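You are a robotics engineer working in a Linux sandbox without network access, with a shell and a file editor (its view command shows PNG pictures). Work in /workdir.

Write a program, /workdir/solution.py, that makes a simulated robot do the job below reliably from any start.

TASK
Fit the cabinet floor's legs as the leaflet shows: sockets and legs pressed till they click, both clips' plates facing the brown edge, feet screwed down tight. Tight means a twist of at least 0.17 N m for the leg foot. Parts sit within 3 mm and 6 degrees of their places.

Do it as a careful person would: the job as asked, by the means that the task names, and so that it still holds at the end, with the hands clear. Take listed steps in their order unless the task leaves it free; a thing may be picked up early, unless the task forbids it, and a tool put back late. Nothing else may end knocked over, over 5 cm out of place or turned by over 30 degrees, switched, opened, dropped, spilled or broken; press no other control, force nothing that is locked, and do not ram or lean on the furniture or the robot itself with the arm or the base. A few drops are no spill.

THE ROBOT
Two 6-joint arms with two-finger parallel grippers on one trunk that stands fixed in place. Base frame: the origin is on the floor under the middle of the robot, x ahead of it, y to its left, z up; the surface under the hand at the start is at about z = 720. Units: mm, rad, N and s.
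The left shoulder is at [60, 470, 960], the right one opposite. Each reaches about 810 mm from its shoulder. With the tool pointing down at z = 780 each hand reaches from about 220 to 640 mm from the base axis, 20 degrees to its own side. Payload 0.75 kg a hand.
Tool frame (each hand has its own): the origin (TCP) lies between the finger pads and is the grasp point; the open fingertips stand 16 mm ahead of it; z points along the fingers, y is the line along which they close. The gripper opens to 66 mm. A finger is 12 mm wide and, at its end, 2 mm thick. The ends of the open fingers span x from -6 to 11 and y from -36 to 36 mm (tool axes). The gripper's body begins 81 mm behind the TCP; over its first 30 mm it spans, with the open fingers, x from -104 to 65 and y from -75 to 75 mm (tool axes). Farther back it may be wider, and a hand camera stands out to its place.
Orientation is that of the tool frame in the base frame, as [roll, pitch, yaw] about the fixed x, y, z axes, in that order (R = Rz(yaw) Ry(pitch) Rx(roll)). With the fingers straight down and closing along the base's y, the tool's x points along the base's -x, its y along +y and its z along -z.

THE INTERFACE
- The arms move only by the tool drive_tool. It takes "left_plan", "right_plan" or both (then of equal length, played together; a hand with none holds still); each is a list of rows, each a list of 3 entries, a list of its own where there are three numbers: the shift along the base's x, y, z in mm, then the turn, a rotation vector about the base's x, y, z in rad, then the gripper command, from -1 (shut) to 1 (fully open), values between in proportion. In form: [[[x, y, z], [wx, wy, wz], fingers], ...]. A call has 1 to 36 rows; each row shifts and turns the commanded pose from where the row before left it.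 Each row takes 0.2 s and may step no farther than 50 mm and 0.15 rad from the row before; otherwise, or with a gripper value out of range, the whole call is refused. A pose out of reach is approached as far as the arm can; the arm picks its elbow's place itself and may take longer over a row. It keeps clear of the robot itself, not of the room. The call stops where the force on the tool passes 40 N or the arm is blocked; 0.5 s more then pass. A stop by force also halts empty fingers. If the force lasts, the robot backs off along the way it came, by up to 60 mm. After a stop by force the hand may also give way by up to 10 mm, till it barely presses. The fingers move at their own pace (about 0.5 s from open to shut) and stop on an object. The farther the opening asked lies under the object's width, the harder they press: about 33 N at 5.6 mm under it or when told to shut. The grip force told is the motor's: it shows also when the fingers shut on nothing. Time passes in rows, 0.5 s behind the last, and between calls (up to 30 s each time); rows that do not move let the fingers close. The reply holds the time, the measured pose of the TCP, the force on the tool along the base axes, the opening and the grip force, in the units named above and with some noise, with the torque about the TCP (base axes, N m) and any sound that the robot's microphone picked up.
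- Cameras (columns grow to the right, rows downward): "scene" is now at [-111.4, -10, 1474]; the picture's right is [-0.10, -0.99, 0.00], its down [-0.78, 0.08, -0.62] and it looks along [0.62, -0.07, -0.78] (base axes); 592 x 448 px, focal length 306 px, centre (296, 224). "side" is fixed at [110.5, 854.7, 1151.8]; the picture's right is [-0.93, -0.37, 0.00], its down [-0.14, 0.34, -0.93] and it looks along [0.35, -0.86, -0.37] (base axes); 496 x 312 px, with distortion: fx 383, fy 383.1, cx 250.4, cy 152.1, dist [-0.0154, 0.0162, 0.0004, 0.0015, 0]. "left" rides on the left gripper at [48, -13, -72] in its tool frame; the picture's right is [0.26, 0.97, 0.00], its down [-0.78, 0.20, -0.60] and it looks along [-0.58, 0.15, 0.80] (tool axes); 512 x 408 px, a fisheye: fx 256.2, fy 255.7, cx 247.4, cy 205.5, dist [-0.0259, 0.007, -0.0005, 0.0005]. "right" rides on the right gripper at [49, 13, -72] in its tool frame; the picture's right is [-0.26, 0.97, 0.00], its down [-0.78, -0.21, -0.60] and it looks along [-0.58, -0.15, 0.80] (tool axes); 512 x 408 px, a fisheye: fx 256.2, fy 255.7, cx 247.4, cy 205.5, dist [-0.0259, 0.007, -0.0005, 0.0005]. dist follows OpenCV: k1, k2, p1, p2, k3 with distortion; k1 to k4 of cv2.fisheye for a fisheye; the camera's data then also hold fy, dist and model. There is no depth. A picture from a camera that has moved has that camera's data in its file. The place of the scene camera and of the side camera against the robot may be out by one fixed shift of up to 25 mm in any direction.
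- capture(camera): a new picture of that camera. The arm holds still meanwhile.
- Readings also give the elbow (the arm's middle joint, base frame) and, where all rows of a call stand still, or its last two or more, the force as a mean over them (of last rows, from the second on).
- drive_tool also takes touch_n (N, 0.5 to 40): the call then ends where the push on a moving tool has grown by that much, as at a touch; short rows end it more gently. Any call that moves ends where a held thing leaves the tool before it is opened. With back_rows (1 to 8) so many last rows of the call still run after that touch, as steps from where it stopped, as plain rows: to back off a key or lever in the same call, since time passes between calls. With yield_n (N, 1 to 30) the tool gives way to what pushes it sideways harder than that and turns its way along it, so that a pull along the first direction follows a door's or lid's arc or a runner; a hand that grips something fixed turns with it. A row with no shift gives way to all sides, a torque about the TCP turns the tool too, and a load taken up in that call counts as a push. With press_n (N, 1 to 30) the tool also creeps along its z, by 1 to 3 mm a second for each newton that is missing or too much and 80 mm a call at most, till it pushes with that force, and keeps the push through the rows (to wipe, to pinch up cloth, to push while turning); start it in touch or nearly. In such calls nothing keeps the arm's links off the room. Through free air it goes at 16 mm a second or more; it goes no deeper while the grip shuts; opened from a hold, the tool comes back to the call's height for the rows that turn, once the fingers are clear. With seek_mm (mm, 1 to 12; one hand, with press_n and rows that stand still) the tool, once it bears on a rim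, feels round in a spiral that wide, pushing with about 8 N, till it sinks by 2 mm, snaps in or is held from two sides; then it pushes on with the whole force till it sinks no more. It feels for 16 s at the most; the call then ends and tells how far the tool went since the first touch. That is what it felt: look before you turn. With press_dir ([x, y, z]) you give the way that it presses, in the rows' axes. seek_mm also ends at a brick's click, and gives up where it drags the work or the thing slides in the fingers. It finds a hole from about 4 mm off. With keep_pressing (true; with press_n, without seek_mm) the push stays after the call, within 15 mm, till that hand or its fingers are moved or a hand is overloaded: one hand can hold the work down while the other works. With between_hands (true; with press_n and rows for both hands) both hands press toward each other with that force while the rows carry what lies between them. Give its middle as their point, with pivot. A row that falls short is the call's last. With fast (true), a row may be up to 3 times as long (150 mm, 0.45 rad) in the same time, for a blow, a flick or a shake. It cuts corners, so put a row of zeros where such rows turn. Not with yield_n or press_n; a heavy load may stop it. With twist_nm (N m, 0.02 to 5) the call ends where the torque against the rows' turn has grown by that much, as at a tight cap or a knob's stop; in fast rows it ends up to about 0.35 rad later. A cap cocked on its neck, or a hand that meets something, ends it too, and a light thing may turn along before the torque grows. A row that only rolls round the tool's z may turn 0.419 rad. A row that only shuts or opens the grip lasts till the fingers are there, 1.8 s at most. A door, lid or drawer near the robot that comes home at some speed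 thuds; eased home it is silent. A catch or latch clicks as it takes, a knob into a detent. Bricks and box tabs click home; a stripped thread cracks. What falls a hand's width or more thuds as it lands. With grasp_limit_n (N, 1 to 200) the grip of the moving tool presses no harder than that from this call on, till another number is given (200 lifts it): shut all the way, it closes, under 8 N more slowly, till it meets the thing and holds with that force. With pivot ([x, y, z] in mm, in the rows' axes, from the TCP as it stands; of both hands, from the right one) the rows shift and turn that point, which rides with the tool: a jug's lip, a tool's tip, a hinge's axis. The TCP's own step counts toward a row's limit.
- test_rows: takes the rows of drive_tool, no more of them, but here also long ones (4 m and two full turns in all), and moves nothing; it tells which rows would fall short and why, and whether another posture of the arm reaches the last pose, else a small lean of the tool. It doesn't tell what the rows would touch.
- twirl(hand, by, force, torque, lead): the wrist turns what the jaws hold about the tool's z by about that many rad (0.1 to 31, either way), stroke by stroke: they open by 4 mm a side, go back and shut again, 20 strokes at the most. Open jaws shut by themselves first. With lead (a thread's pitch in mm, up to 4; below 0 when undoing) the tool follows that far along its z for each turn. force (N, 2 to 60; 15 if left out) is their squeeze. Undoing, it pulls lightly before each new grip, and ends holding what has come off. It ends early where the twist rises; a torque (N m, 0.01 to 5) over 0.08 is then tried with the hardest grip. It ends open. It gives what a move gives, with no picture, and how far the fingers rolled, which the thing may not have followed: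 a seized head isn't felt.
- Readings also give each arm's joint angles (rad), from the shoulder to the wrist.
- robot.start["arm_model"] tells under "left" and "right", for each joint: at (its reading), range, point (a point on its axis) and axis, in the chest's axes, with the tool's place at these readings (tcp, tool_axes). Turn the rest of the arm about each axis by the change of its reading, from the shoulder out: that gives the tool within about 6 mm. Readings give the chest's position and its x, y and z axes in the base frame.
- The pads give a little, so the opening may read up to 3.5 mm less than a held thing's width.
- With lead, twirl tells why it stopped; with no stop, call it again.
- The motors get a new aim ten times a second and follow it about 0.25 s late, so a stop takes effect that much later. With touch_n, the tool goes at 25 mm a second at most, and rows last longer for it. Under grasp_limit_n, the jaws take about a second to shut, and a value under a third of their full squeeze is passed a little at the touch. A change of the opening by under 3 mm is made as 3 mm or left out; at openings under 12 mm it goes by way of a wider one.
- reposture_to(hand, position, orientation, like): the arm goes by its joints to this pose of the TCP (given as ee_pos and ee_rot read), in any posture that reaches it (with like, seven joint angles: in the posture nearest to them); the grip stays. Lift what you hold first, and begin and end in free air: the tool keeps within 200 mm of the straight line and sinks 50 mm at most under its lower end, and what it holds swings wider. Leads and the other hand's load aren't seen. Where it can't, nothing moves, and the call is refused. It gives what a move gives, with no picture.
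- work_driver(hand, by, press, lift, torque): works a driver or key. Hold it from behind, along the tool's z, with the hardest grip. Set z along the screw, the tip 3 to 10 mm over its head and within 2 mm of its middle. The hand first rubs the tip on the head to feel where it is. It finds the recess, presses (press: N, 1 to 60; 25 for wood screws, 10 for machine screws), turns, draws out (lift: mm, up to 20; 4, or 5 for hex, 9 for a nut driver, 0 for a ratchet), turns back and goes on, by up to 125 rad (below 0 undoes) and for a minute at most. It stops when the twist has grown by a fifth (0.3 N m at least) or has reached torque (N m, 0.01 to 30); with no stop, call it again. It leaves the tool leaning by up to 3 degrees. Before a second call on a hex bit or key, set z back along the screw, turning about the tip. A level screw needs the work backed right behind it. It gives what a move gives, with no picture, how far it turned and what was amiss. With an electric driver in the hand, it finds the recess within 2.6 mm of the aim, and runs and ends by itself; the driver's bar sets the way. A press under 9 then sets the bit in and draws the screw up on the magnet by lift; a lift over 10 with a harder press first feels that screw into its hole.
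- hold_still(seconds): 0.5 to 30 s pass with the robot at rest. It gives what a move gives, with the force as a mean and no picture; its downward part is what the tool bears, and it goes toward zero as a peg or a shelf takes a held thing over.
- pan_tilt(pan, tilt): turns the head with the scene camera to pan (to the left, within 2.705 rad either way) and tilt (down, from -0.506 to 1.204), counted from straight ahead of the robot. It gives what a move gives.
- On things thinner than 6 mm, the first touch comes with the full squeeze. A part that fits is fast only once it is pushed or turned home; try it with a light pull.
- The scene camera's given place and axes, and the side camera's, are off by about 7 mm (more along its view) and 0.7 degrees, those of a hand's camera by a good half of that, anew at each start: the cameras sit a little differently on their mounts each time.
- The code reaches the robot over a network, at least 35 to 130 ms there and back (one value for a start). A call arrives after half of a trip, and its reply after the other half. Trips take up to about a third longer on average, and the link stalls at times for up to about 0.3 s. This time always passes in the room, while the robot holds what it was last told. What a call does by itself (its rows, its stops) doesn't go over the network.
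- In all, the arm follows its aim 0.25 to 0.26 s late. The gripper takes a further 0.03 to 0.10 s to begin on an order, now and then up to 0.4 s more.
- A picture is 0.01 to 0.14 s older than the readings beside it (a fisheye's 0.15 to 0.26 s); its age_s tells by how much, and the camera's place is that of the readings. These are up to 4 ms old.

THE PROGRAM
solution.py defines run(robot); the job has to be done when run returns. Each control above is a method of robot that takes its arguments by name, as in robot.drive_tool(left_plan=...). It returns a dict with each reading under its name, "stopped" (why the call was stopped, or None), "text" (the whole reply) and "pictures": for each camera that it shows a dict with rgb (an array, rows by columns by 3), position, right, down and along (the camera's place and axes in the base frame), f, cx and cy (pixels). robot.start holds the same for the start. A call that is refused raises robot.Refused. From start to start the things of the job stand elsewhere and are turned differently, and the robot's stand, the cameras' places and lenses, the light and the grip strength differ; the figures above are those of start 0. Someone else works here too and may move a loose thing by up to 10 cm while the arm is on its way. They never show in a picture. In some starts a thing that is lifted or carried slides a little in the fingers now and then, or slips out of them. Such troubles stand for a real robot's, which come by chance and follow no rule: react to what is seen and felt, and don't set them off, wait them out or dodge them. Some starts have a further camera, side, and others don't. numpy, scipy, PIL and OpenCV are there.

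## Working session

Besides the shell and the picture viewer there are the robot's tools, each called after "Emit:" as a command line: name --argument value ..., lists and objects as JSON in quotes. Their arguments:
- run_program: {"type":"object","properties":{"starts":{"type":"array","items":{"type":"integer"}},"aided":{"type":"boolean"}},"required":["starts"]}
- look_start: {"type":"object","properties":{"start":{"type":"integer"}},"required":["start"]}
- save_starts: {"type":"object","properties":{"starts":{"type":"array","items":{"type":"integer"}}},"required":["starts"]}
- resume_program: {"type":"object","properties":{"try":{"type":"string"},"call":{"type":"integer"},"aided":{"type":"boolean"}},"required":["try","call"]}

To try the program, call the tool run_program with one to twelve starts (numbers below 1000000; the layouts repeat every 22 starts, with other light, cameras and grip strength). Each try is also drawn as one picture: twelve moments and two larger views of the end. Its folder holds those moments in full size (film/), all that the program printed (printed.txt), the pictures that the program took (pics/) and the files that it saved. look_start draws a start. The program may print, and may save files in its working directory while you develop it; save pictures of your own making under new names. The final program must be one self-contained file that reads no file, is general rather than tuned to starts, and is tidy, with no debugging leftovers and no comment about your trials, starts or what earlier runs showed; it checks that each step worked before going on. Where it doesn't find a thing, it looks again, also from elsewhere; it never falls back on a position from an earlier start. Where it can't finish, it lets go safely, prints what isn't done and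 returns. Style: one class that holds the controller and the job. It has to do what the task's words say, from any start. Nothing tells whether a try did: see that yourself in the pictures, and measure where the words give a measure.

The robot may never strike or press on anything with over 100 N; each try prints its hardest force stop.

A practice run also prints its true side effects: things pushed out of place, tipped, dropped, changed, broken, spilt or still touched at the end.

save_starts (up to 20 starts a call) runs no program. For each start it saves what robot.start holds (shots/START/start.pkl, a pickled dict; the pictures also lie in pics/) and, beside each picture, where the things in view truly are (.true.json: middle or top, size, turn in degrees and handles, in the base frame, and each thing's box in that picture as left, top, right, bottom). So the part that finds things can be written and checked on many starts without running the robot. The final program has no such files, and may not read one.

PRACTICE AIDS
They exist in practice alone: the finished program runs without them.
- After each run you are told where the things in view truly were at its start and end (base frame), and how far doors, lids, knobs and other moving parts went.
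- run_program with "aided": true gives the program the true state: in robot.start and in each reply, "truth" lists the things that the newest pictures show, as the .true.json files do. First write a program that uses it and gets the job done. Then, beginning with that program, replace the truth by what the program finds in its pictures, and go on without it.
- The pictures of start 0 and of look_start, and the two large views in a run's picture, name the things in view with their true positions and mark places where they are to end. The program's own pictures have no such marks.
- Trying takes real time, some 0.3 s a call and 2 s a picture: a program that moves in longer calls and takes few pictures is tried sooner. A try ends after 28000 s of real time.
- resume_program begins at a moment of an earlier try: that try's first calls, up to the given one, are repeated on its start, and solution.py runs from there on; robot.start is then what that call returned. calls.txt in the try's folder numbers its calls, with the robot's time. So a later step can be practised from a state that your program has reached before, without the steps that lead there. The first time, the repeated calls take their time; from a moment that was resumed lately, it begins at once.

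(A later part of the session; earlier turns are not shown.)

```bash
cd /workdir; cat src/g_job.py
```

```text
    # ------------------------------------------------------------ handling parts

    def pick(self, route):
        """Takes a part. Returns False if it turns out to lie otherwise than the plan assumed."""
        arm, part = route.arm, route.part
        kind, planned = part.kind, part.T
        self.park(self.other(arm))
        arm.grip = route.opening
        self.travel(arm, planned @ route.grasp @ pose(-STAND_OFF * Z))
        part.quality = min(part.quality, 1.)
        view = self.take_stock(arm)
        if not self.is_loose(part) or part.kind is not kind:
            self.last_seen = [planned[:3, 3]]
            return False
        if kind is SOCKET and not part.known:
            part.T = pose(part.T[:3, 3], swing(planned[:3, 2], part.T[:3, 2]) @ planned[:3, :3])
        fit = fit_pose([view], kind, part.T, [3, 3, 3, 4 * DEG, 4 * DEG, 4 * DEG], (8, 5, 3, 2, 2))
        if fit.score < 0.4:
            part.quality = 0.5
            return False
        part.T, part.quality = fit.T, max(part.quality, WELL_SEEN)
        goal, change = part.T @ route.grasp, difference(part.T, planned)
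        if (norm(change[:3]) > 12 or norm(change[3:]) > 12 * DEG or np.isinf(self.strain(arm, goal))
                or self.room(self.obstacles(without=part), [goal, goal @ pose(-15 * Z)], route.opening).min() < -3):
            return False
        self.glide(arm, goal @ pose(-28 * Z))
        self.glide(arm, goal)
        self.settle(arm, goal, 1.1, 3)
        self.set_fingers(arm, 0, grasp_limit_n=200)
        if not route.width - 4.5 < arm.opening < route.width + 2:
            part.quality, part.misses = 0.5, getattr(part, 'misses', 0) + 1
            self.let_go(arm, route.opening)
            return False
        self.loose = [other for other in self.loose if other is not part]
        arm.held = Record(kind=kind, T=inverse(route.grasp), width=route.width, known=part.known * (kind is LEG))
        self.glide(arm, shifted(self.tool(arm), 40 * Z))
        return True

    def let_go(self, arm, opening, back=STAND_OFF):
        """Opens the fingers and draws the hand back along them."""
        arm.held = None
        self.set_fingers(arm, opening)
        self.glide(arm, self.tool(arm) @ pose(-back * Z), 2)

    def check_hold(self, arm):
        """Takes a picture and finds how the held part lies in the fingers, where it may have slid."""
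        view, held = self.look(arm), arm.held
        own = Record(**{**vars(view), 'T': arm.mount})
        spread = [4, 0.8, 4, 1.5 * DEG, 6 * DEG, 1.5 * DEG]
        fit = fit_pose([own], held.kind, held.T, spread, (10, 7, 5, 3, 2, 2))
        if fit.score < 0.6:
            slides = [[x, 0, z, 0, pitch * DEG, 0] for x in (-6, 0, 6) for z in (-6, 0, 6) for pitch in (-15, 0, 15)]
            fit = max([fit] + [fit_pose([own], held.kind, nudged(held.T, np.array(slide)), spread, (12, 8, 5, 3, 2, 2))
                               for slide in slides], key=lambda fit: fit.score)
        if fit.score > 0.3:
            held.T = fit.T
        hide(view, apply(view.tool @ held.T, held.kind.skin[::2] * 1.04))
        return view

    def put_down(self, route):
        """Lays the held part on the floor."""
        arm, part = route.arm, route.arm.held
        self.travel(arm, shifted(route.goal @ inverse(part.T), 22 * Z))
        self.check_hold(arm)
        goal = route.goal @ inverse(part.T)
        self.glide(arm, shifted(goal, 4 * Z))
        self.settle(arm, shifted(goal, 4 * Z), 1.5, 2)
        self.glide(arm, shifted(goal, -0.5 * Z), 2)
        self.loose.append(Record(kind=part.kind, T=self.tool(arm) @ part.T, quality=0.8, known=part.known))
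        self.last_seen = [route.goal[:3, 3]]
        self.let_go(arm, part.width + 14)
        self.take_stock(arm)

    def find_pegs(self, arm):
        """Shows the held socket to the other hand's camera, side on against the white floor, to see where its pegs are."""
        viewer, held, obstacles = self.other(arm), arm.held, self.obstacles()
        self.check_hold(arm)
        spins, best = np.array([spun(spin * DEG) for spin in FINE_ROUND]), (np.inf,)
        for spot, heading, slope in product(SPARE_SPOTS[:10], (90, 70, 50), (40, 55)):
            sight = pointing(arm.side * heading * DEG, slope * DEG)
            middle = apply(self.floor, spot) - sight[:, 2] * 70 / np.cos(slope * DEG)
            shown = pose(middle, turn(arm.side * heading * DEG * Z) @ turn((82 - slope) * DEG * Y)) @ spins @ inverse(held.T)
            axes = pointing(arm.side * heading * DEG, (slope - 16) * DEG)
            seeing = pose(middle - axes @ (viewer.mount[:3, 3] + 165 * viewer.mount[:3, :3] @ SIGHT), axes)
            costs = self.strain(arm, shown)
            cost = self.strain(viewer, seeing) + np.sort(costs)[5] + (spot[1] / 120) ** 2
            if cost < best[0] and self.room(obstacles, [seeing], FULL_OPENING)[0] > 10:
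                best = cost, seeing, shown, costs
        if np.isinf(best[0]):
            raise RuntimeError("the socket can't be shown to the other hand")
        _, seeing, shown, costs = best
        costs = np.where(self.room(obstacles, shown, arm.opening, held) > 10, costs, np.inf)
        preference = 0.3 * np.abs(self.posture(arm, shown)[:, 5] - arm.q[5])
        for attempt in range(4):
            choice = (costs + preference).argmin()
            if np.isinf(costs[choice]):
                break
            self.travel(arm, shown[choice])
            if attempt == 0:
                self.travel(viewer, seeing)
            view = self.look(viewer)
            pegs = sight_pegs(view, self.tool(arm) @ held.T)
            held.T = held.T @ spun(pegs.spin)
            if pegs.clear and pegs.doubt < 1.2 * DEG:
                held.known = 1.
                break
            line = np.einsum('nij,j->ni', shown[:, :3, :3], held.T[:3, 1])
            askew = np.arccos(np.abs(line @ unit(shown[choice][:3, 3] - view.T[:3, 3])))
            preference, costs[choice] = ((askew - 45 * DEG) / (15 * DEG)) ** 2, np.inf
        self.park(viewer)
        return held.known > 0

    # ------------------------------------------------------------ fitting

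    def locate_floor(self, view):
        """The floor's pose as a picture shows it, or as last known. The floor may slide a little as it is worked on."""
        fit = self.sight_floor(view, rough=False)
        if fit.score < 0.6:
            fit = max(fit, fit_pose([view], self.assembly(), self.floor, [10, 10, 3, DEG, DEG, 3 * DEG], (24, 16, 10, 6, 4, 3, 2)),
                      key=lambda fit: fit.score)
        if fit.score < 0.45 or fit.count < 25:
            return self.floor
        slide = difference(fit.T, self.floor) * [1, 1, 0, 0, 0, 1]
        if fit.score > 0.65 and norm(slide[:2]) + 150 * abs(slide[5]) > 3:
            self.floor = nudged(self.floor, slide)
        return fit.T

    def align(self, place, spin):
        """Hovers over a place, and returns the tool's pose at which the held part would be home."""
        arm, hover = place.arm, (place.kind.entry + 7) * Z
        goal = self.floor @ place.local @ spin @ inverse(arm.held.T)
        for _ in range(4):
            self.glide(arm, shifted(goal, hover), 2)
            floor = self.locate_floor(self.check_hold(arm))
            goal = floor @ place.local @ spin @ inverse(arm.held.T)
            if np.isinf(self.strain(arm, shifted(goal, hover))):
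                return None
            change = difference(shifted(goal, hover), self.tool(arm))
            if norm(change[:3]) < 4 and norm(change[3:]) < 2.5 * DEG:
                break
        return goal

    def height_over(self, arm, goal):
        """How far the held part is above where it would be with the tool at a goal."""
        return (self.tool(arm) @ arm.held.T - goal @ arm.held.T)[2, 3]

    def push(self, arm, goal, force):
        """Pushes the held part straight down from where it is, keeping it upright."""
        part = pose((self.tool(arm) @ arm.held.T)[:3, 3], (goal @ arm.held.T)[:3, :3])
        return self.bear(arm, part @ inverse(arm.held.T), -force * Z, part[:3, 3])

    def insert(self, place, spin):
        """Lowers the held part into its place. Returns the tool's pose at home, or None if the part doesn't go in."""
        arm, kind = place.arm, place.kind
        self.travel(arm, shifted(self.floor @ place.local @ spin @ inverse(arm.held.T), (kind.entry + 24) * Z), 0)
        for offset in ((0, 0), (0, 0), (1, 0), (-1, 0), (0, 1), (0, -1)):
            goal = self.align(place, spin)
            if goal is None:
                break
            goal = shifted(goal, [*offset, 0])
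            self.settle(arm, shifted(goal, (kind.entry + 2.5) * Z), 0.75, 7)
            for depth in (0, 2.5, 5):
                self.glide(arm, shifted(goal, (kind.entry - depth) * Z))
            if self.height_over(arm, goal) > kind.entry - 2.7:
                self.push(arm, goal, 4)
            if self.height_over(arm, goal) < kind.entry - 2.5:
                return goal
            self.push(arm, goal, 0)
        self.glide(arm, shifted(self.tool(arm), 25 * Z))
        return None

    def press_home(self, arm, goal):
        """Presses the held part down, harder and harder, till it clicks."""
        self.follow(arm, self.line(arm, shifted(goal, min(self.height_over(arm, goal), 5) * Z), 3))
        for force in (6, 11, 16, 21, 26, 30, 34):
            reply = self.push(arm, goal, force)
            clicked = 'snap' in (reply.get('heard') or '')
            if clicked or reply['stopped'] or self.height_over(arm, goal) < -5:
                break
        self.push(arm, goal, 0)
        return clicked

    def slide_down(self, arm, goal):
        """Slides the held clip down its leg till it is on the socket."""
        for height in (38, 26, 14, 5, 0.5):
            self.follow(arm, self.line(arm, shifted(goal, height * Z), 3))
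            if self.height_over(arm, goal) > height + 6:
                return False
        return True

    def inspect(self, place):
        """Takes a picture of a fitted part, and returns how it is off its place, in the floor's axes, or None."""
        view = self.look(place.arm)
        expected = self.locate_floor(view) @ place.local
        fit = fit_pose([view], place.kind, expected, [2, 2, 4, 3 * DEG, 3 * DEG, 6 * DEG], (10, 6, 4, 3, 2, 2))
        return difference(inverse(expected) @ fit.T, pose()) if fit.score > 0.3 else None

    def fit_held(self, place):
        """Fits the part in the hand to its place. Returns False if the part has to be taken anew."""
        arm, kind = place.arm, place.kind
        if kind is SOCKET and not arm.held.known and not self.find_pegs(arm):
            return False
        route = self.plan_fitting(arm.held, place)
        goal = route and self.insert(place, inverse(self.floor @ place.local) @ route.goal)
        if goal is None:
            return False
        if kind is FOOT:
            place.filled = True
            return True
        home = self.slide_down(arm, goal) if kind is CLIP else self.press_home(arm, goal)
        if not home:
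            self.follow(arm, self.line(arm, shifted(goal, (kind.entry + 20) * Z), 3))
            return False
        place.filled = place.done = True
        self.let_go(arm, arm.held.width + 13, 70 if kind is CLIP else STAND_OFF)
        self.inspect(place)
        return True

    # ------------------------------------------------------------ screwing

    def sweep(self, place, hold):
        """The headings of the foot between which a hold can turn it clockwise in one stroke."""
        arm, middle = place.arm, self.floor @ place.local
        radial = heading_of(middle[:3, 3] - arm.shoulder) - heading_of(middle[:, 0]) - heading_of(hold[:, 1]) + np.pi / 2
        angles = radial + np.arange(90, -91, -5) * DEG
        poses = np.array([middle @ spun(angle) @ hold for angle in angles])
        place.filled = False
        fine = (self.room(self.obstacles(), poses, FULL_OPENING) > 2) & (self.strain(arm, poses) < 1.5)
        fine &= self.strain(arm, shifted(poses, FOOT.entry * Z)) < 1.5
        place.filled = True
        runs = np.split(np.arange(len(angles)), np.flatnonzero(np.diff(fine)) + 1)
        run = max((run for run in runs if fine[run[0]]), key=len, default=None)
        return None if run is None else (angles[run[0]], angles[run[-1]])

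    def orbit(self, arm, foot, hold, start, end, sink=0., step=0.1, **options):
        """Takes the tool round the foot's axis."""
        count = int(abs(end - start) / step) + 1
        poses = [foot @ pose(-sink * share * Z) @ spun(start + (end - start) * share) @ hold
                 for share in np.arange(1, count + 1) / count]
        return self.follow(arm, self.posture(arm, np.array(poses)), **options)

    def screw_down(self, place):
        """Turns a foot that stands in its leg, stroke by stroke, till it is down and tight."""
        arm, height = place.arm, FOOT.entry - 4
        options = [(self.sweep(place, grasp(8, 0, lean * DEG)), lean) for lean in range(0, 46, 5)]
        (first, last), lean = max(((ends, lean) for ends, lean in options if ends),
                                  key=lambda option: option[0][0] - option[0][1] - 1.5 * option[1] * DEG)
        hold, floor, stops = grasp(8, 0, lean * DEG), self.floor, 0

        def foot():
            return floor @ place.local @ pose(height * Z)

        def heading():
            return first + wrap(heading_of((inverse(foot()) @ self.tool(arm))[:, 1]) - np.pi / 2 - first + 1.5) - 1.5

        self.let_go(arm, FULL_OPENING, 35)
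        self.travel(arm, foot() @ spun(first) @ hold @ pose(-35 * Z), 1)
        self.glide(arm, foot() @ spun(first) @ hold, 2)
        for stroke in range(int(7 * 2 * np.pi / (first - last))):
            if stroke % 2 == 0 or stops:
                floor, height = self.sight_foot(place, height)
            self.settle(arm, foot() @ spun(first) @ hold, 1., 3)
            self.set_fingers(arm, 0, grasp_limit_n=20)
            if abs(arm.opening - 48.5) > 3:
                raise RuntimeError('the foot is not where it should be')
            sink = min(PITCH * (first - last) / (2 * np.pi), height + 0.5)
            reply = self.orbit(arm, foot(), hold, first, last, sink, 0.1 if height > 2.5 else 0.05, twist_nm=TIGHT)
            reached = heading()
            height = max(height - PITCH * (first - reached) / (2 * np.pi), 0)
            stops = 0 if not reply['stopped'] else stops + 1 if first - reached < 25 * DEG else 1
            self.set_fingers(arm, 62)
            if stops >= 2:
                break
            self.orbit(arm, foot(), hold, reached, first, rest=2)
        self.let_go(arm, FULL_OPENING, 45)
        place.done = stops >= 2 and self.sight_foot(place, height)[1] < 3

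    def sight_foot(self, place, height):
        """Takes a picture, and returns the floor's pose and how far the foot still is above its seat."""
        view, seat = self.look(place.arm), place.local
        place.local = shifted(seat, height * Z)
        floor = self.locate_floor(view)
        fit = fit_pose([view], FOOT, floor @ place.local, [1, 1, 4, DEG, DEG, DEG], (8, 5, 3, 2, 2))
        place.local = seat
        return floor, max((inverse(floor @ seat) @ fit.T)[2, 3], 0) if fit.score > 0.4 else height

    # ------------------------------------------------------------ the job

    def advance(self, place):
        """Takes one step toward filling a place. Returns False if no way is left."""
        kind = place.kind
        holder = next((arm for arm in self.arms if arm.held), None)
        if place.filled:
            self.screw_down(place)
        elif holder:
            if not (holder is place.arm and self.fit_held(place)):
                route = self.plan_put(holder, holder.held, place)
                if route is None:
                    return False
                self.put_down(route)
        else:
            self.clear_doubts()
            if self.shortfall([kind]):
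                self.search([kind])
            route = self.plan_next(place)
            if route is None:
                return False
            if kind is LEG and route.part.known < SURE:
                route.part.looks = getattr(route.part, 'looks', 0) + 1
                self.examine(route.part, route.part.looks - 1)
            else:
                self.pick(route)
        return True

    def recover(self):
        """Brings the hands into the open after a setback."""
        for arm in self.arms:
            if not arm.parked:
                if not arm.held:
                    self.set_fingers(arm, FULL_OPENING)
                self.glide(arm, shifted(self.tool(arm), 45 * Z))

    def set_up(self):
        for arm in self.arms:
            self.park(arm)
        if not self.find_floor():
            return False
        for arm in self.arms:
            self.park(self.other(arm))
            if not self.calibrate(arm):
                return False
        self.search(thorough=True)
        return True

    def fill(self, place):
        for _ in range(24):
            try:
                if not self.advance(place):
                    return False
            except RuntimeError as setback:
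                print(f'Setback: {setback}.')
                self.recover()
            if place.done:
                return True
        return False

    def run(self):
        if self.set_up():
            all(self.fill(place) for place in self.places if not place.done)
        for arm in self.arms:
            self.park(arm)
        left = [place.kind.name for place in self.places if not place.done]
        print('Not done: ' + ', '.join(left) if left else 'All parts are fitted.')
```

```bash
cd /workdir; cat dev/wrap.py dev/xtra.py dev/full.py; ls dev; nproc; free -g
```

```text
import pickle,time,traceback
np.set_printoptions(precision=2, suppress=True, linewidth=170)
def say(*a):
    with open('out.txt','a') as f: print('[%d]'%(len(LOG)-1),*a,file=f)
LOG=[]
def _strip(o):
    o=dict(o)
    if o.get('pictures'): o['pictures']={c:{k:v for k,v in p.items() if k!='rgb'} for c,p in o['pictures'].items()}
    return o
class Proxy:
    def __init__(s,r): s.r=r; s.start=r.start; s.Refused=r.Refused; LOG.append(('start',{},_strip(r.start))); s.truth=r.start.get('truth',[])
    def __getattr__(s,name):
        def f(**kw):
            o=getattr(s.r,name)(**kw); LOG.append((name,kw,_strip(o)))
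            if o.get('truth'): s.truth=o['truth']
            return o
        return f
def save(): pickle.dump(LOG,open('log.pkl','wb'))
def true_pose(t):
    return np.array(t['centre'],float)
def near(r,name,p): return min((t for t in r.truth if t['name']==name),key=lambda t:norm(np.array(t['centre'])[:2]-p[:2]))
def brief(t): return '%s %s yaw %g tilt %g z %s'%(t['name'],t['centre'],t['yaw'],t['tilt'],t['foot_top_z'])

import sys,functools
VIEWS=[]; REAL=time.time()
def D(v): return np.asarray(v)*[1,1,1,57.3,57.3,57.3]
def pdesc(J,p):
    T=inverse(J.floor)@p.T
    return '%s(%.0f %.0f %.0f t%.0f h%.0f q%.1f k%.1f)'%(p.kind.name,*T[:3,3],angle_between(T[:3,2],Z)/DEG,heading_of(T[:,2] if abs(T[2,2])<.99 else T[:,0])/DEG,getattr(p,'quality',0),p.known)
def rdesc(J,r):
    if r is None: return None
    G=r.grasp; W=r.goal@G
    return '%s cost %.1f %s lean %.0f%s op %.0f -> goal %s tilt %.0f tool head %.0f lean %.0f'%(r.arm.name,r.cost,'held' if r.part is r.arm.held else pdesc(J,r.part),angle_between(G[:3,2],-Z)/DEG,'' if G[2,0]<=1e-6 else 'hi',r.opening,np.round(apply(inverse(J.floor),r.goal[:3,3])),angle_between(r.goal[:3,2],Z)/DEG,heading_of(W[:,1])/DEG-90,angle_between(W[:3,2],-Z)/DEG)
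def flat(o):
    if isinstance(o,Record):
        if any(o is k for k in KINDS): return ('K',o.name)
        return ('R',{k:flat(v) for k,v in vars(o).items()})
    if isinstance(o,list): return [flat(v) for v in o]
    return o
def unflat(o):
    if isinstance(o,tuple) and len(o)==2 and isinstance(o[0],str):
        return [k for k in KINDS if k.name==o[1]][0] if o[0]=='K' else Record(**{k:unflat(v) for k,v in o[1].items()})
    if isinstance(o,list): return [unflat(v) for v in o]
    return o
_fit=fit_pose; LAST=[None]
def fit_pose(*a,**k): LAST[0]=_fit(*a,**k); return LAST[0]
_pegs=sight_pegs
def sight_pegs(view,T):
    p=_pegs(view,T); say('  pegs spin %.1f doubt %.1f merit %.1f rival %.1f score %.2f'%(p.spin/DEG,p.doubt/DEG,p.merit,p.rival,p.fit.score),p.clear,np.round(p.fit.T[:3,3]-T[:3,3],1)); note(('socket',p.fit.T),('prior',T)); return p
def note(*things):
    if VIEWS: VIEWS[-1][6].extend(things)
class Exp(LegFitter):
    depth=0
    def dump(s):
        pickle.dump(dict(floor=s.floor,leaflet=flat(s.leaflet),arms=flat(s.arms),places=[(p.filled,p.done) for p in s.places],loose=flat(s.loose),last_seen=s.last_seen),open('state%d.pkl'%(len(LOG)-1),'wb'))
        save(); pickle.dump((VIEWS,s.floor),open('views.pkl','wb'))
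    def restore(s,d):
        s.floor=d['floor']; s.leaflet=unflat(d['leaflet']); s.loose=unflat(d['loose']); s.last_seen=d['last_seen']
        for a,v in zip(s.arms,unflat(d['arms'])): vars(a).update(vars(v))
        for p,f in zip(s.places,d['places']): p.filled,p.done=f
        s.take_in(s.robot.start)
    def look(s,arm):
        v=LegFitter.look(s,arm); f=sys._getframe(1); names=[]
        while f and len(names)<2:
            if f.f_code.co_name not in names: names.append(f.f_code.co_name)
            f=f.f_back
        VIEWS.append((len(LOG)-1,arm.name,v.tool,v.T,arm.opening,'/'.join(names),[])); return v
    def set_up(s):
        if 'STATE' in globals(): s.restore(STATE); return True
        ok=LegFitter.set_up(s); say('setup',ok,s.floor[:3,3],' '.join(pdesc(s,p) for p in s.loose)); return ok
    def advance(s,pl):
        s.dump(); say('== %s %d  real %.0f'%(pl.kind.name,pl.hole,time.time()-REAL),'held' if any(a.held for a in s.arms) else '')
        try: return LegFitter.advance(s,pl)
        except RuntimeError as e: say('SETBACK',e); raise
    def drive(s,arm,rows,**k):
        o=LegFitter.drive(s,arm,rows,**k)
        if o['stopped'] and 'torque grew' not in o['stopped'] or o.get('heard') not in (None,'snap'): say('  !!',arm.name,o['stopped'],o.get('heard'),arm.force)
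        return o
    def take_stock(s,arm):
        old=[(p,p.T,p.kind) for p in s.loose]; v=LegFitter.take_stock(s,arm)
        ch=['-'+pdesc(s,p) for p,T,k in old if not s.is_loose(p)]+['+'+pdesc(s,p) for p in s.loose if not any(p is o[0] for o in old)]+['~'+pdesc(s,p) for p,T,k in old if s.is_loose(p) and (p.kind is not k or norm(p.T[:3,3]-T[:3,3])>6 or abs(p.T[:3,2]@T[:3,2])<.97)]
        note(*[(p.kind.name,p.T) for p in s.loose])
        if ch and hasattr(s,'began'): say('  stock',' '.join(ch))
        return v
    def examine(s,part,attempt): say('  examine',pdesc(s,part),attempt); LegFitter.examine(s,part,attempt); say('  ->',pdesc(s,part))
    def search(s,*a,**k): say('  search'); LegFitter.search(s,*a,**k); say('  searched short',s.shortfall())
    def plan_next(s,pl):
        s.began=1; t=time.time(); r=LegFitter.plan_next(s,pl); say('  next %.1fs'%(time.time()-t),rdesc(s,r)); return r
    def put_down(s,r): say('  put',rdesc(s,r)); LegFitter.put_down(s,r)
    def pick(s,r):
        T=r.part.T; ok=LegFitter.pick(s,r); say('  pick',ok,'score %.2f'%LAST[0].score,D(difference(r.part.T,T)),r.arm.opening); return ok
    def check_hold(s,arm):
        T=arm.held.T; v=LegFitter.check_hold(s,arm); f=_fit([Record(**{**vars(LegFitter.look.last),'T':arm.mount})],arm.held.kind,arm.held.T,[.01]*3+[1e-4]*3,(2,)) if 0 else LAST[0]
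        say('  hold %.2f'%f.score,D(difference(arm.held.T,T))); note((arm.held.kind.name,v.tool@arm.held.T)); return v
    def locate_floor(s,v):
        F=s.floor; T=LegFitter.locate_floor(s,v); f=LAST[0]; c=v.tool[:3,3]*[1,1,0]+[0,0,750]
        say('  floor %.2f %d'%(f.score,f.count),apply(T@inverse(F),c)-c,rotvec(T@inverse(F))/DEG,'MOVED' if s.floor is not F else ''); note(('floor',T)); return T
    def insert(s,pl,spin):
        W=s.floor@pl.local@spin@inverse(pl.arm.held.T); say('  insert head %.0f lean %.0f strain %.1f'%(heading_of(W[:,1])/DEG-90,angle_between(W[:3,2],-Z)/DEG,s.strain(pl.arm,W)))
        g=LegFitter.insert(s,pl,spin); say('  inserted',None if g is None else '%.1f'%(pl.kind.entry-s.height_over(pl.arm,g))); return g
    def settle(s,arm,goal,within=.8,tries=5):
        n=len(LOG); e=LegFitter.settle(s,arm,goal,within,tries)
        if within<.8: say('  settle %.1f in %d'%(e,len(LOG)-n))
        return e
    def push(s,arm,goal,force):
        o=LegFitter.push(s,arm,goal,force); d=(s.tool(arm)@arm.held.T-goal@arm.held.T)[:3,3]; say('  push',force,d,'F',arm.force,o.get('heard') or ''); return o
    def inspect(s,pl):
        d=LegFitter.inspect(s,pl); say('  inspect %.2f'%LAST[0].score,None if d is None else D(d)); note((pl.kind.name,LAST[0].T)); return d
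    def orbit(s,arm,foot,hold,a,b,*x,**k):
        o=LegFitter.orbit(s,arm,foot,hold,a,b,*x,**k)
        if 'twist_nm' in k:
            C=s.tool(arm)@inverse(hold); say('  stroke %.0f of %.0f lean %.0f'%(wrap(a-heading_of((inverse(foot)@C)[:,0])-1.5)/DEG+1.5/DEG,(a-b)/DEG,angle_between(hold[:3,2],-Z)/DEG),C[:3,3]-foot[:3,3],'F',arm.force,'Mz',o[arm.name+'_wrist_torque'][2],'op',arm.opening,'STOP' if o['stopped'] else '')
        return o
    def sight_foot(s,pl,h):
        F,g=LegFitter.sight_foot(s,pl,h); say('  foot %.2f height %.1f (expected %.1f)'%(LAST[0].score,g,h),(inverse(F@pl.local)@LAST[0].T)[:2,3]); note(('foot',LAST[0].T)); return F,g
def run(robot):
    r=Proxy(robot); J=Exp(r)
    try: main(r,J)
    except Exception: traceback.print_exc(); say('CRASH',traceback.format_exc()[-600:])
    finally: J.dump()
def main(r,J):
    J.run()
cal1.py
cal2.py
cal3.py
cal4.py
d1.py
d2.py
d3.py
d4.py
d5.py
d6.py
e1.py
e10.py
e11.py
e12.py
e13.py
e14.py
e15.py
e16.py
e2.py
e3.py
e4.py
e5.py
e6.py
e7.py
e8.py
e9.py
fing.py
fr1.py
fr2.py
fr3.py
full.py
geo.py
geo2.py
gshape.py
j1.py
j2.py
j3.py
j4.py
j5.py
lib.py
mk.sh
mont.py
plot.py
r1.py
r2.py
r3.py
t1.py
t2.py
t3.py
t4.py
wrap.py
xbase.py
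xtra.py
xvis.py
2
               total        used        free      shared  buff/cache   available
Mem:               3           0           3           0           0           3
Swap:              0           0           0
```

```bash
cd /workdir; cat dev/lib.py dev/r1.py dev/r2.py dev/r3.py dev/j1.py; cat dev/e16.py; ls runs | tail -30; ls runs/017_start1 | head -50
```

```text
import pickle,time,sys,glob,json,os
for _f in sorted(glob.glob('/workdir/src/[a-z]_*.py')): 
    if os.path.basename(_f)[0] in globals().get('PARTS','ab'): exec(compile(open(_f).read(),_f,'exec'))
np.set_printoptions(precision=2, suppress=True, linewidth=170)
def load(run):
    L=pickle.load(open(f'/workdir/runs/{run}/log.pkl','rb'))
    return L
def draw(view,fits,crop=None,sc=2,gain=1):
    im=np.clip(view.rgb*gain,0,255).astype(np.uint8)[...,::-1]
    x0,y0,x1,y1=crop or (0,0,im.shape[1],im.shape[0])
    im=cv2.resize(cv2.copyMakeBorder(im,300,300,300,300,0)[y0+300:y1+300,x0+300:x1+300],None,fx=sc,fy=sc,interpolation=cv2.INTER_CUBIC)
    for f in fits:
        for u,a,b in zip(project(view,f.edges.points),f.agrees,f.edges.bounding):
            cv2.circle(im,(int((u[0]-x0+.5)*sc),int((u[1]-y0+.5)*sc)),1,((0,255,0) if b else (255,255,0)) if a>.4 else (0,0,255),-1)
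    return im
def label(im,t):
    for i,l in enumerate(str(t).split('\n')): cv2.putText(im,l,(4,14+14*i),0,.45,(0,0,0),3); cv2.putText(im,l,(4,14+14*i),0,.45,(0,255,255),1)
    return im
def sheet(ims,cols,out='/workdir/tmp/a.png'):
    h=max(i.shape[0] for i in ims); w=max(i.shape[1] for i in ims)
    ims=[cv2.copyMakeBorder(i,0,h-i.shape[0],0,w-i.shape[1],0) for i in ims]
    while len(ims)%cols: ims.append(np.zeros_like(ims[0]))
    cv2.imwrite(out,np.vstack([np.hstack(ims[i:i+cols]) for i in range(0,len(ims),cols)]))
def load(run):
    L=pickle.load(open(f'/workdir/runs/{run}/log.pkl','rb')); return L
def pic(run,L,i,cam):
    p=dict(L[i][2]['pictures'][cam])
    if 'rgb' not in p: p['rgb']=cv2.imread(f'/workdir/runs/{run}/pics/{i:03d}_{cam}.png')[...,::-1]
    return p
def views_of(run):
    L=load(run); V,F=pickle.load(open(f'/workdir/runs/{run}/views.pkl','rb')); out=[]
    for i,h,tool,T,op,tag,*notes in V:
        v=make_view(pic(run,L,i,h)); v.i,v.h,v.tool,v.T,v.opening,v.tag,v.bare=i,h,tool,T,op,tag,v.clear.copy(); v.truth=L[i][2].get("truth",[]); v.notes=notes[0] if notes else []
        for side in (1,-1):
            for c in finger_hulls(op,side): hide(v,apply(tool,c))
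        out.append(v)
    return out,F
def pic(run,L,i,cam):
    p=dict(L[i][2]['pictures'][cam])
    if 'rgb' not in p:
        k=sum(1 for n,kw,o in L[:i+1] if cam in (o.get('pictures') or {}))
        fs=sorted(glob.glob(f'/workdir/runs/{run}/pics/*_{cam}.png'),key=lambda f:int(os.path.basename(f).split('_')[0]))
        n=sum(1 for n,kw,o in L if cam in (o.get('pictures') or {}))
        p['rgb']=cv2.imread(fs[k-1+len(fs)-n])[...,::-1]
    return p
PARTS='abc'
exec(open('/workdir/dev/lib.py').read())
run=sys.argv[1]; a,b=int(sys.argv[2]),int(sys.argv[3]); name=sys.argv[4]
L=load(run); V,F=pickle.load(open(f'/workdir/runs/{run}/views.pkl','rb'))
first=True
for i,h,tool,T,op,tag,notes in V:
    if not a<=i<=b: continue
    tr=L[i][2].get('truth',[])
    if first: print(tr[0]); first=False
    fl=[t for t in tr if t['name']=='cabinet floor']
    s=''
    for nm in name.split(','):
        c=[t for t in tr if nm in t['name']]
        if c:
            t=min(c,key=lambda t:norm(np.array(t['centre'])-tool[:3,3])); s+=' | %s %s y%g t%g'%(nm,t['centre'],t['yaw'],t['tilt'])
    n=dict(notes); e=''
    for k in ('socket','leg','clip','foot'):
        if k in n and 'floor' in n:
            R=inverse(n['floor'])@n[k]; e=' est %s h%.1f tilt %s'%(R[:3,3],heading_of(R[:,0])/DEG,R[:2,2]/DEG)
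    print(i,tag.split('/')[0],(fl[0]['centre'],fl[0]['yaw']) if fl else '',s,e)
PARTS='abc'
exec(open('/workdir/dev/lib.py').read())
run=sys.argv[1]; ids=[int(a) for a in sys.argv[2].split(',')]
half=int(sys.argv[3]) if len(sys.argv)>3 else 0
V,F=views_of(run); K={k.name:k for k in KINDS}; ims=[]
for v in V:
    if v.i not in ids: continue
    fits=[]; t=''
    for n,T in v.notes:
        if n in K: f=fit_pose([v],K[n],T,[1e-3]*3+[1e-5]*3,(2,)); fits.append(f); t+=' %s %.2f'%(n,f.score) if f.count else ''
        elif n=='floor': fits.append(fit_pose([v],floor_shape(),T,[1e-3]*3+[1e-5]*3,(2,)))
    v.rgb=255*(v.rgb/255)**.7
    if half:
        c=project(v,min((T for n,T in v.notes if n in K),key=lambda T:norm(T[:3,3]-v.tool[:3,3]))[:3,3]).astype(int); sc=max(1,round(210/half))
        ims.append(label(draw(v,fits,(c[0]-half,c[1]-half,c[0]+half,c[1]+half),sc),'%d %s%s'%(v.i,v.tag.split('/')[0],t[:30])))
    else: ims.append(label(draw(v,fits,None,1),'%d %s%s'%(v.i,v.tag.split('/')[0],t[:40])))
sheet(ims,3)
import pickle,sys,numpy as np
L=pickle.load(open(f'/workdir/runs/{sys.argv[1]}/log.pkl','rb')); a,b=int(sys.argv[2]),int(sys.argv[3]); last=None
for i,(n,k,o) in enumerate(L):
    if not a<=i<=b or not o.get('truth') or 'time_s' not in o: continue
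    tr=o['truth']; fl=[t for t in tr if t['name']=='cabinet floor']
    s=(str(fl[0]['centre'][:2])+' %g'%fl[0]['yaw'] if fl else '')+' | '+' | '.join('%s y%g t%g'%(t['centre'],t['yaw'],t['tilt']) for t in tr if any(w in t['name'] for w in sys.argv[4].split(',')))
    if s!=last: print(i,o['time_s'],s.replace('.0',''))
    last=s
PARTS='a'
exec(open('/workdir/dev/lib.py').read())
def track(run,h):
    L=load(run); s=L[0][2]; sh=np.round(np.add(s['arm_model'][h]['point'][1],s['chest position']))
    P=lambda o:pose(o[h+'_ee_pos'],Rotation.from_euler('xyz',o[h+'_ee_rot']).as_matrix())
    C=P(s); out=[]
    for i,(n,k,o) in enumerate(L):
        if n!='drive_tool' or h+'_plan' not in k: continue
        path=[solve(sh,C)]
        for r in k[h+'_plan']: C=nudged(C,np.r_[r[0],r[1]]); path.append(solve(sh,C))
        out.append(Record(i=i,c=solve(sh,C),q=solve(sh,P(o)),j=np.array(o[h+'_joint angles'])[[0,1,3,4,5,6]],path=np.array(path),stop=o['stopped'],F=np.array(o[h+'_ft_force']),sh=sh,M=np.array(o[h+'_wrist_torque'])))
        if o['stopped']: C=P(o)
    return out
if __name__=='__main__':
    R=track(sys.argv[1],sys.argv[2]); a,b=int(sys.argv[3]),int(sys.argv[4])
    for p,r in zip(R,R[1:]):
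        if a<=r.i<=b: print(r.i,len(r.path)-1,'dc',(r.c-p.c)/DEG,'dq',(r.q-p.q)/DEG,'e',(r.c-r.q+droop(r.sh,r.q))/DEG)
def main(r,J):
    J.set_up(); A=J.arms[1]; pl=J.places[1]; K=pl.kind
    J.find_pegs(A); route=J.plan_fitting(A.held,pl); spin=inverse(J.floor@pl.local)@route.goal
    J.travel(A,shifted(J.floor@pl.local@spin@inverse(A.held.T),(K.entry+24)*Z),0); J.dump()
    rng=np.random.default_rng(0)
    for k in range(26):
        if k%4==0: goal=J.align(pl,spin); aim=None
        off=np.r_[rng.uniform(-1,1,2)*(0 if k<4 else 1.6),0]
        g=shifted(goal,off); tip=apply(A.held.T,-17*Z); n=len(LOG)
        aim=J.home_in(A,shifted(g,(K.entry+2)*Z),tip,.5 if k<8 else .9); n=len(LOG)-n
        E=lambda:apply(J.tool(A),tip)-apply(goal,tip)-K.entry*Z
        e0=E(); J.sink(A,6.5,7); e1=E(); F=A.force; e2=''
        if e1[2]>-2.7: J.sink(A,3,3); e2=E(); F=A.force
        say(k,'n',n,'off',off[:2],'hover',e0,'down',e1,e2,F[2])
        J.sink(A,-18,5)
005_start4
006_start0
006_start2
006_start4
006_start8
007_start0
008_start0
009_start0
010_start0
011_start0
012_start0
013_start0
014_start0
015_start0
016_start1
016_start10
016_start11
016_start12
016_start13
016_start14
016_start3
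016_start5
016_start6
016_start7
016_start8
016_start9
017_start1
018_start1
019_start1
020_start1
calls.txt
film
film.png
log.pkl
out.txt
pics
printed.txt
solution.py
state107.pkl
state116.pkl
state191.pkl
state201.pkl
state228.pkl
state234.pkl
state333.pkl
state342.pkl
state370.pkl
state373.pkl
state379.pkl
state447.pkl
state454.pkl
state476.pkl
state479.pkl
state488.pkl
state507.pkl
state516.pkl
state537.pkl
state540.pkl
state548.pkl
state587.pkl
state595.pkl
state629.pkl
state639.pkl
state652.pkl
state67.pkl
state723.pkl
state729.pkl
state740.pkl
state76.pkl
state817.pkl
state825.pkl
state838.pkl
state906.pkl
state914.pkl
state930.pkl
state995.pkl
views.pkl
```

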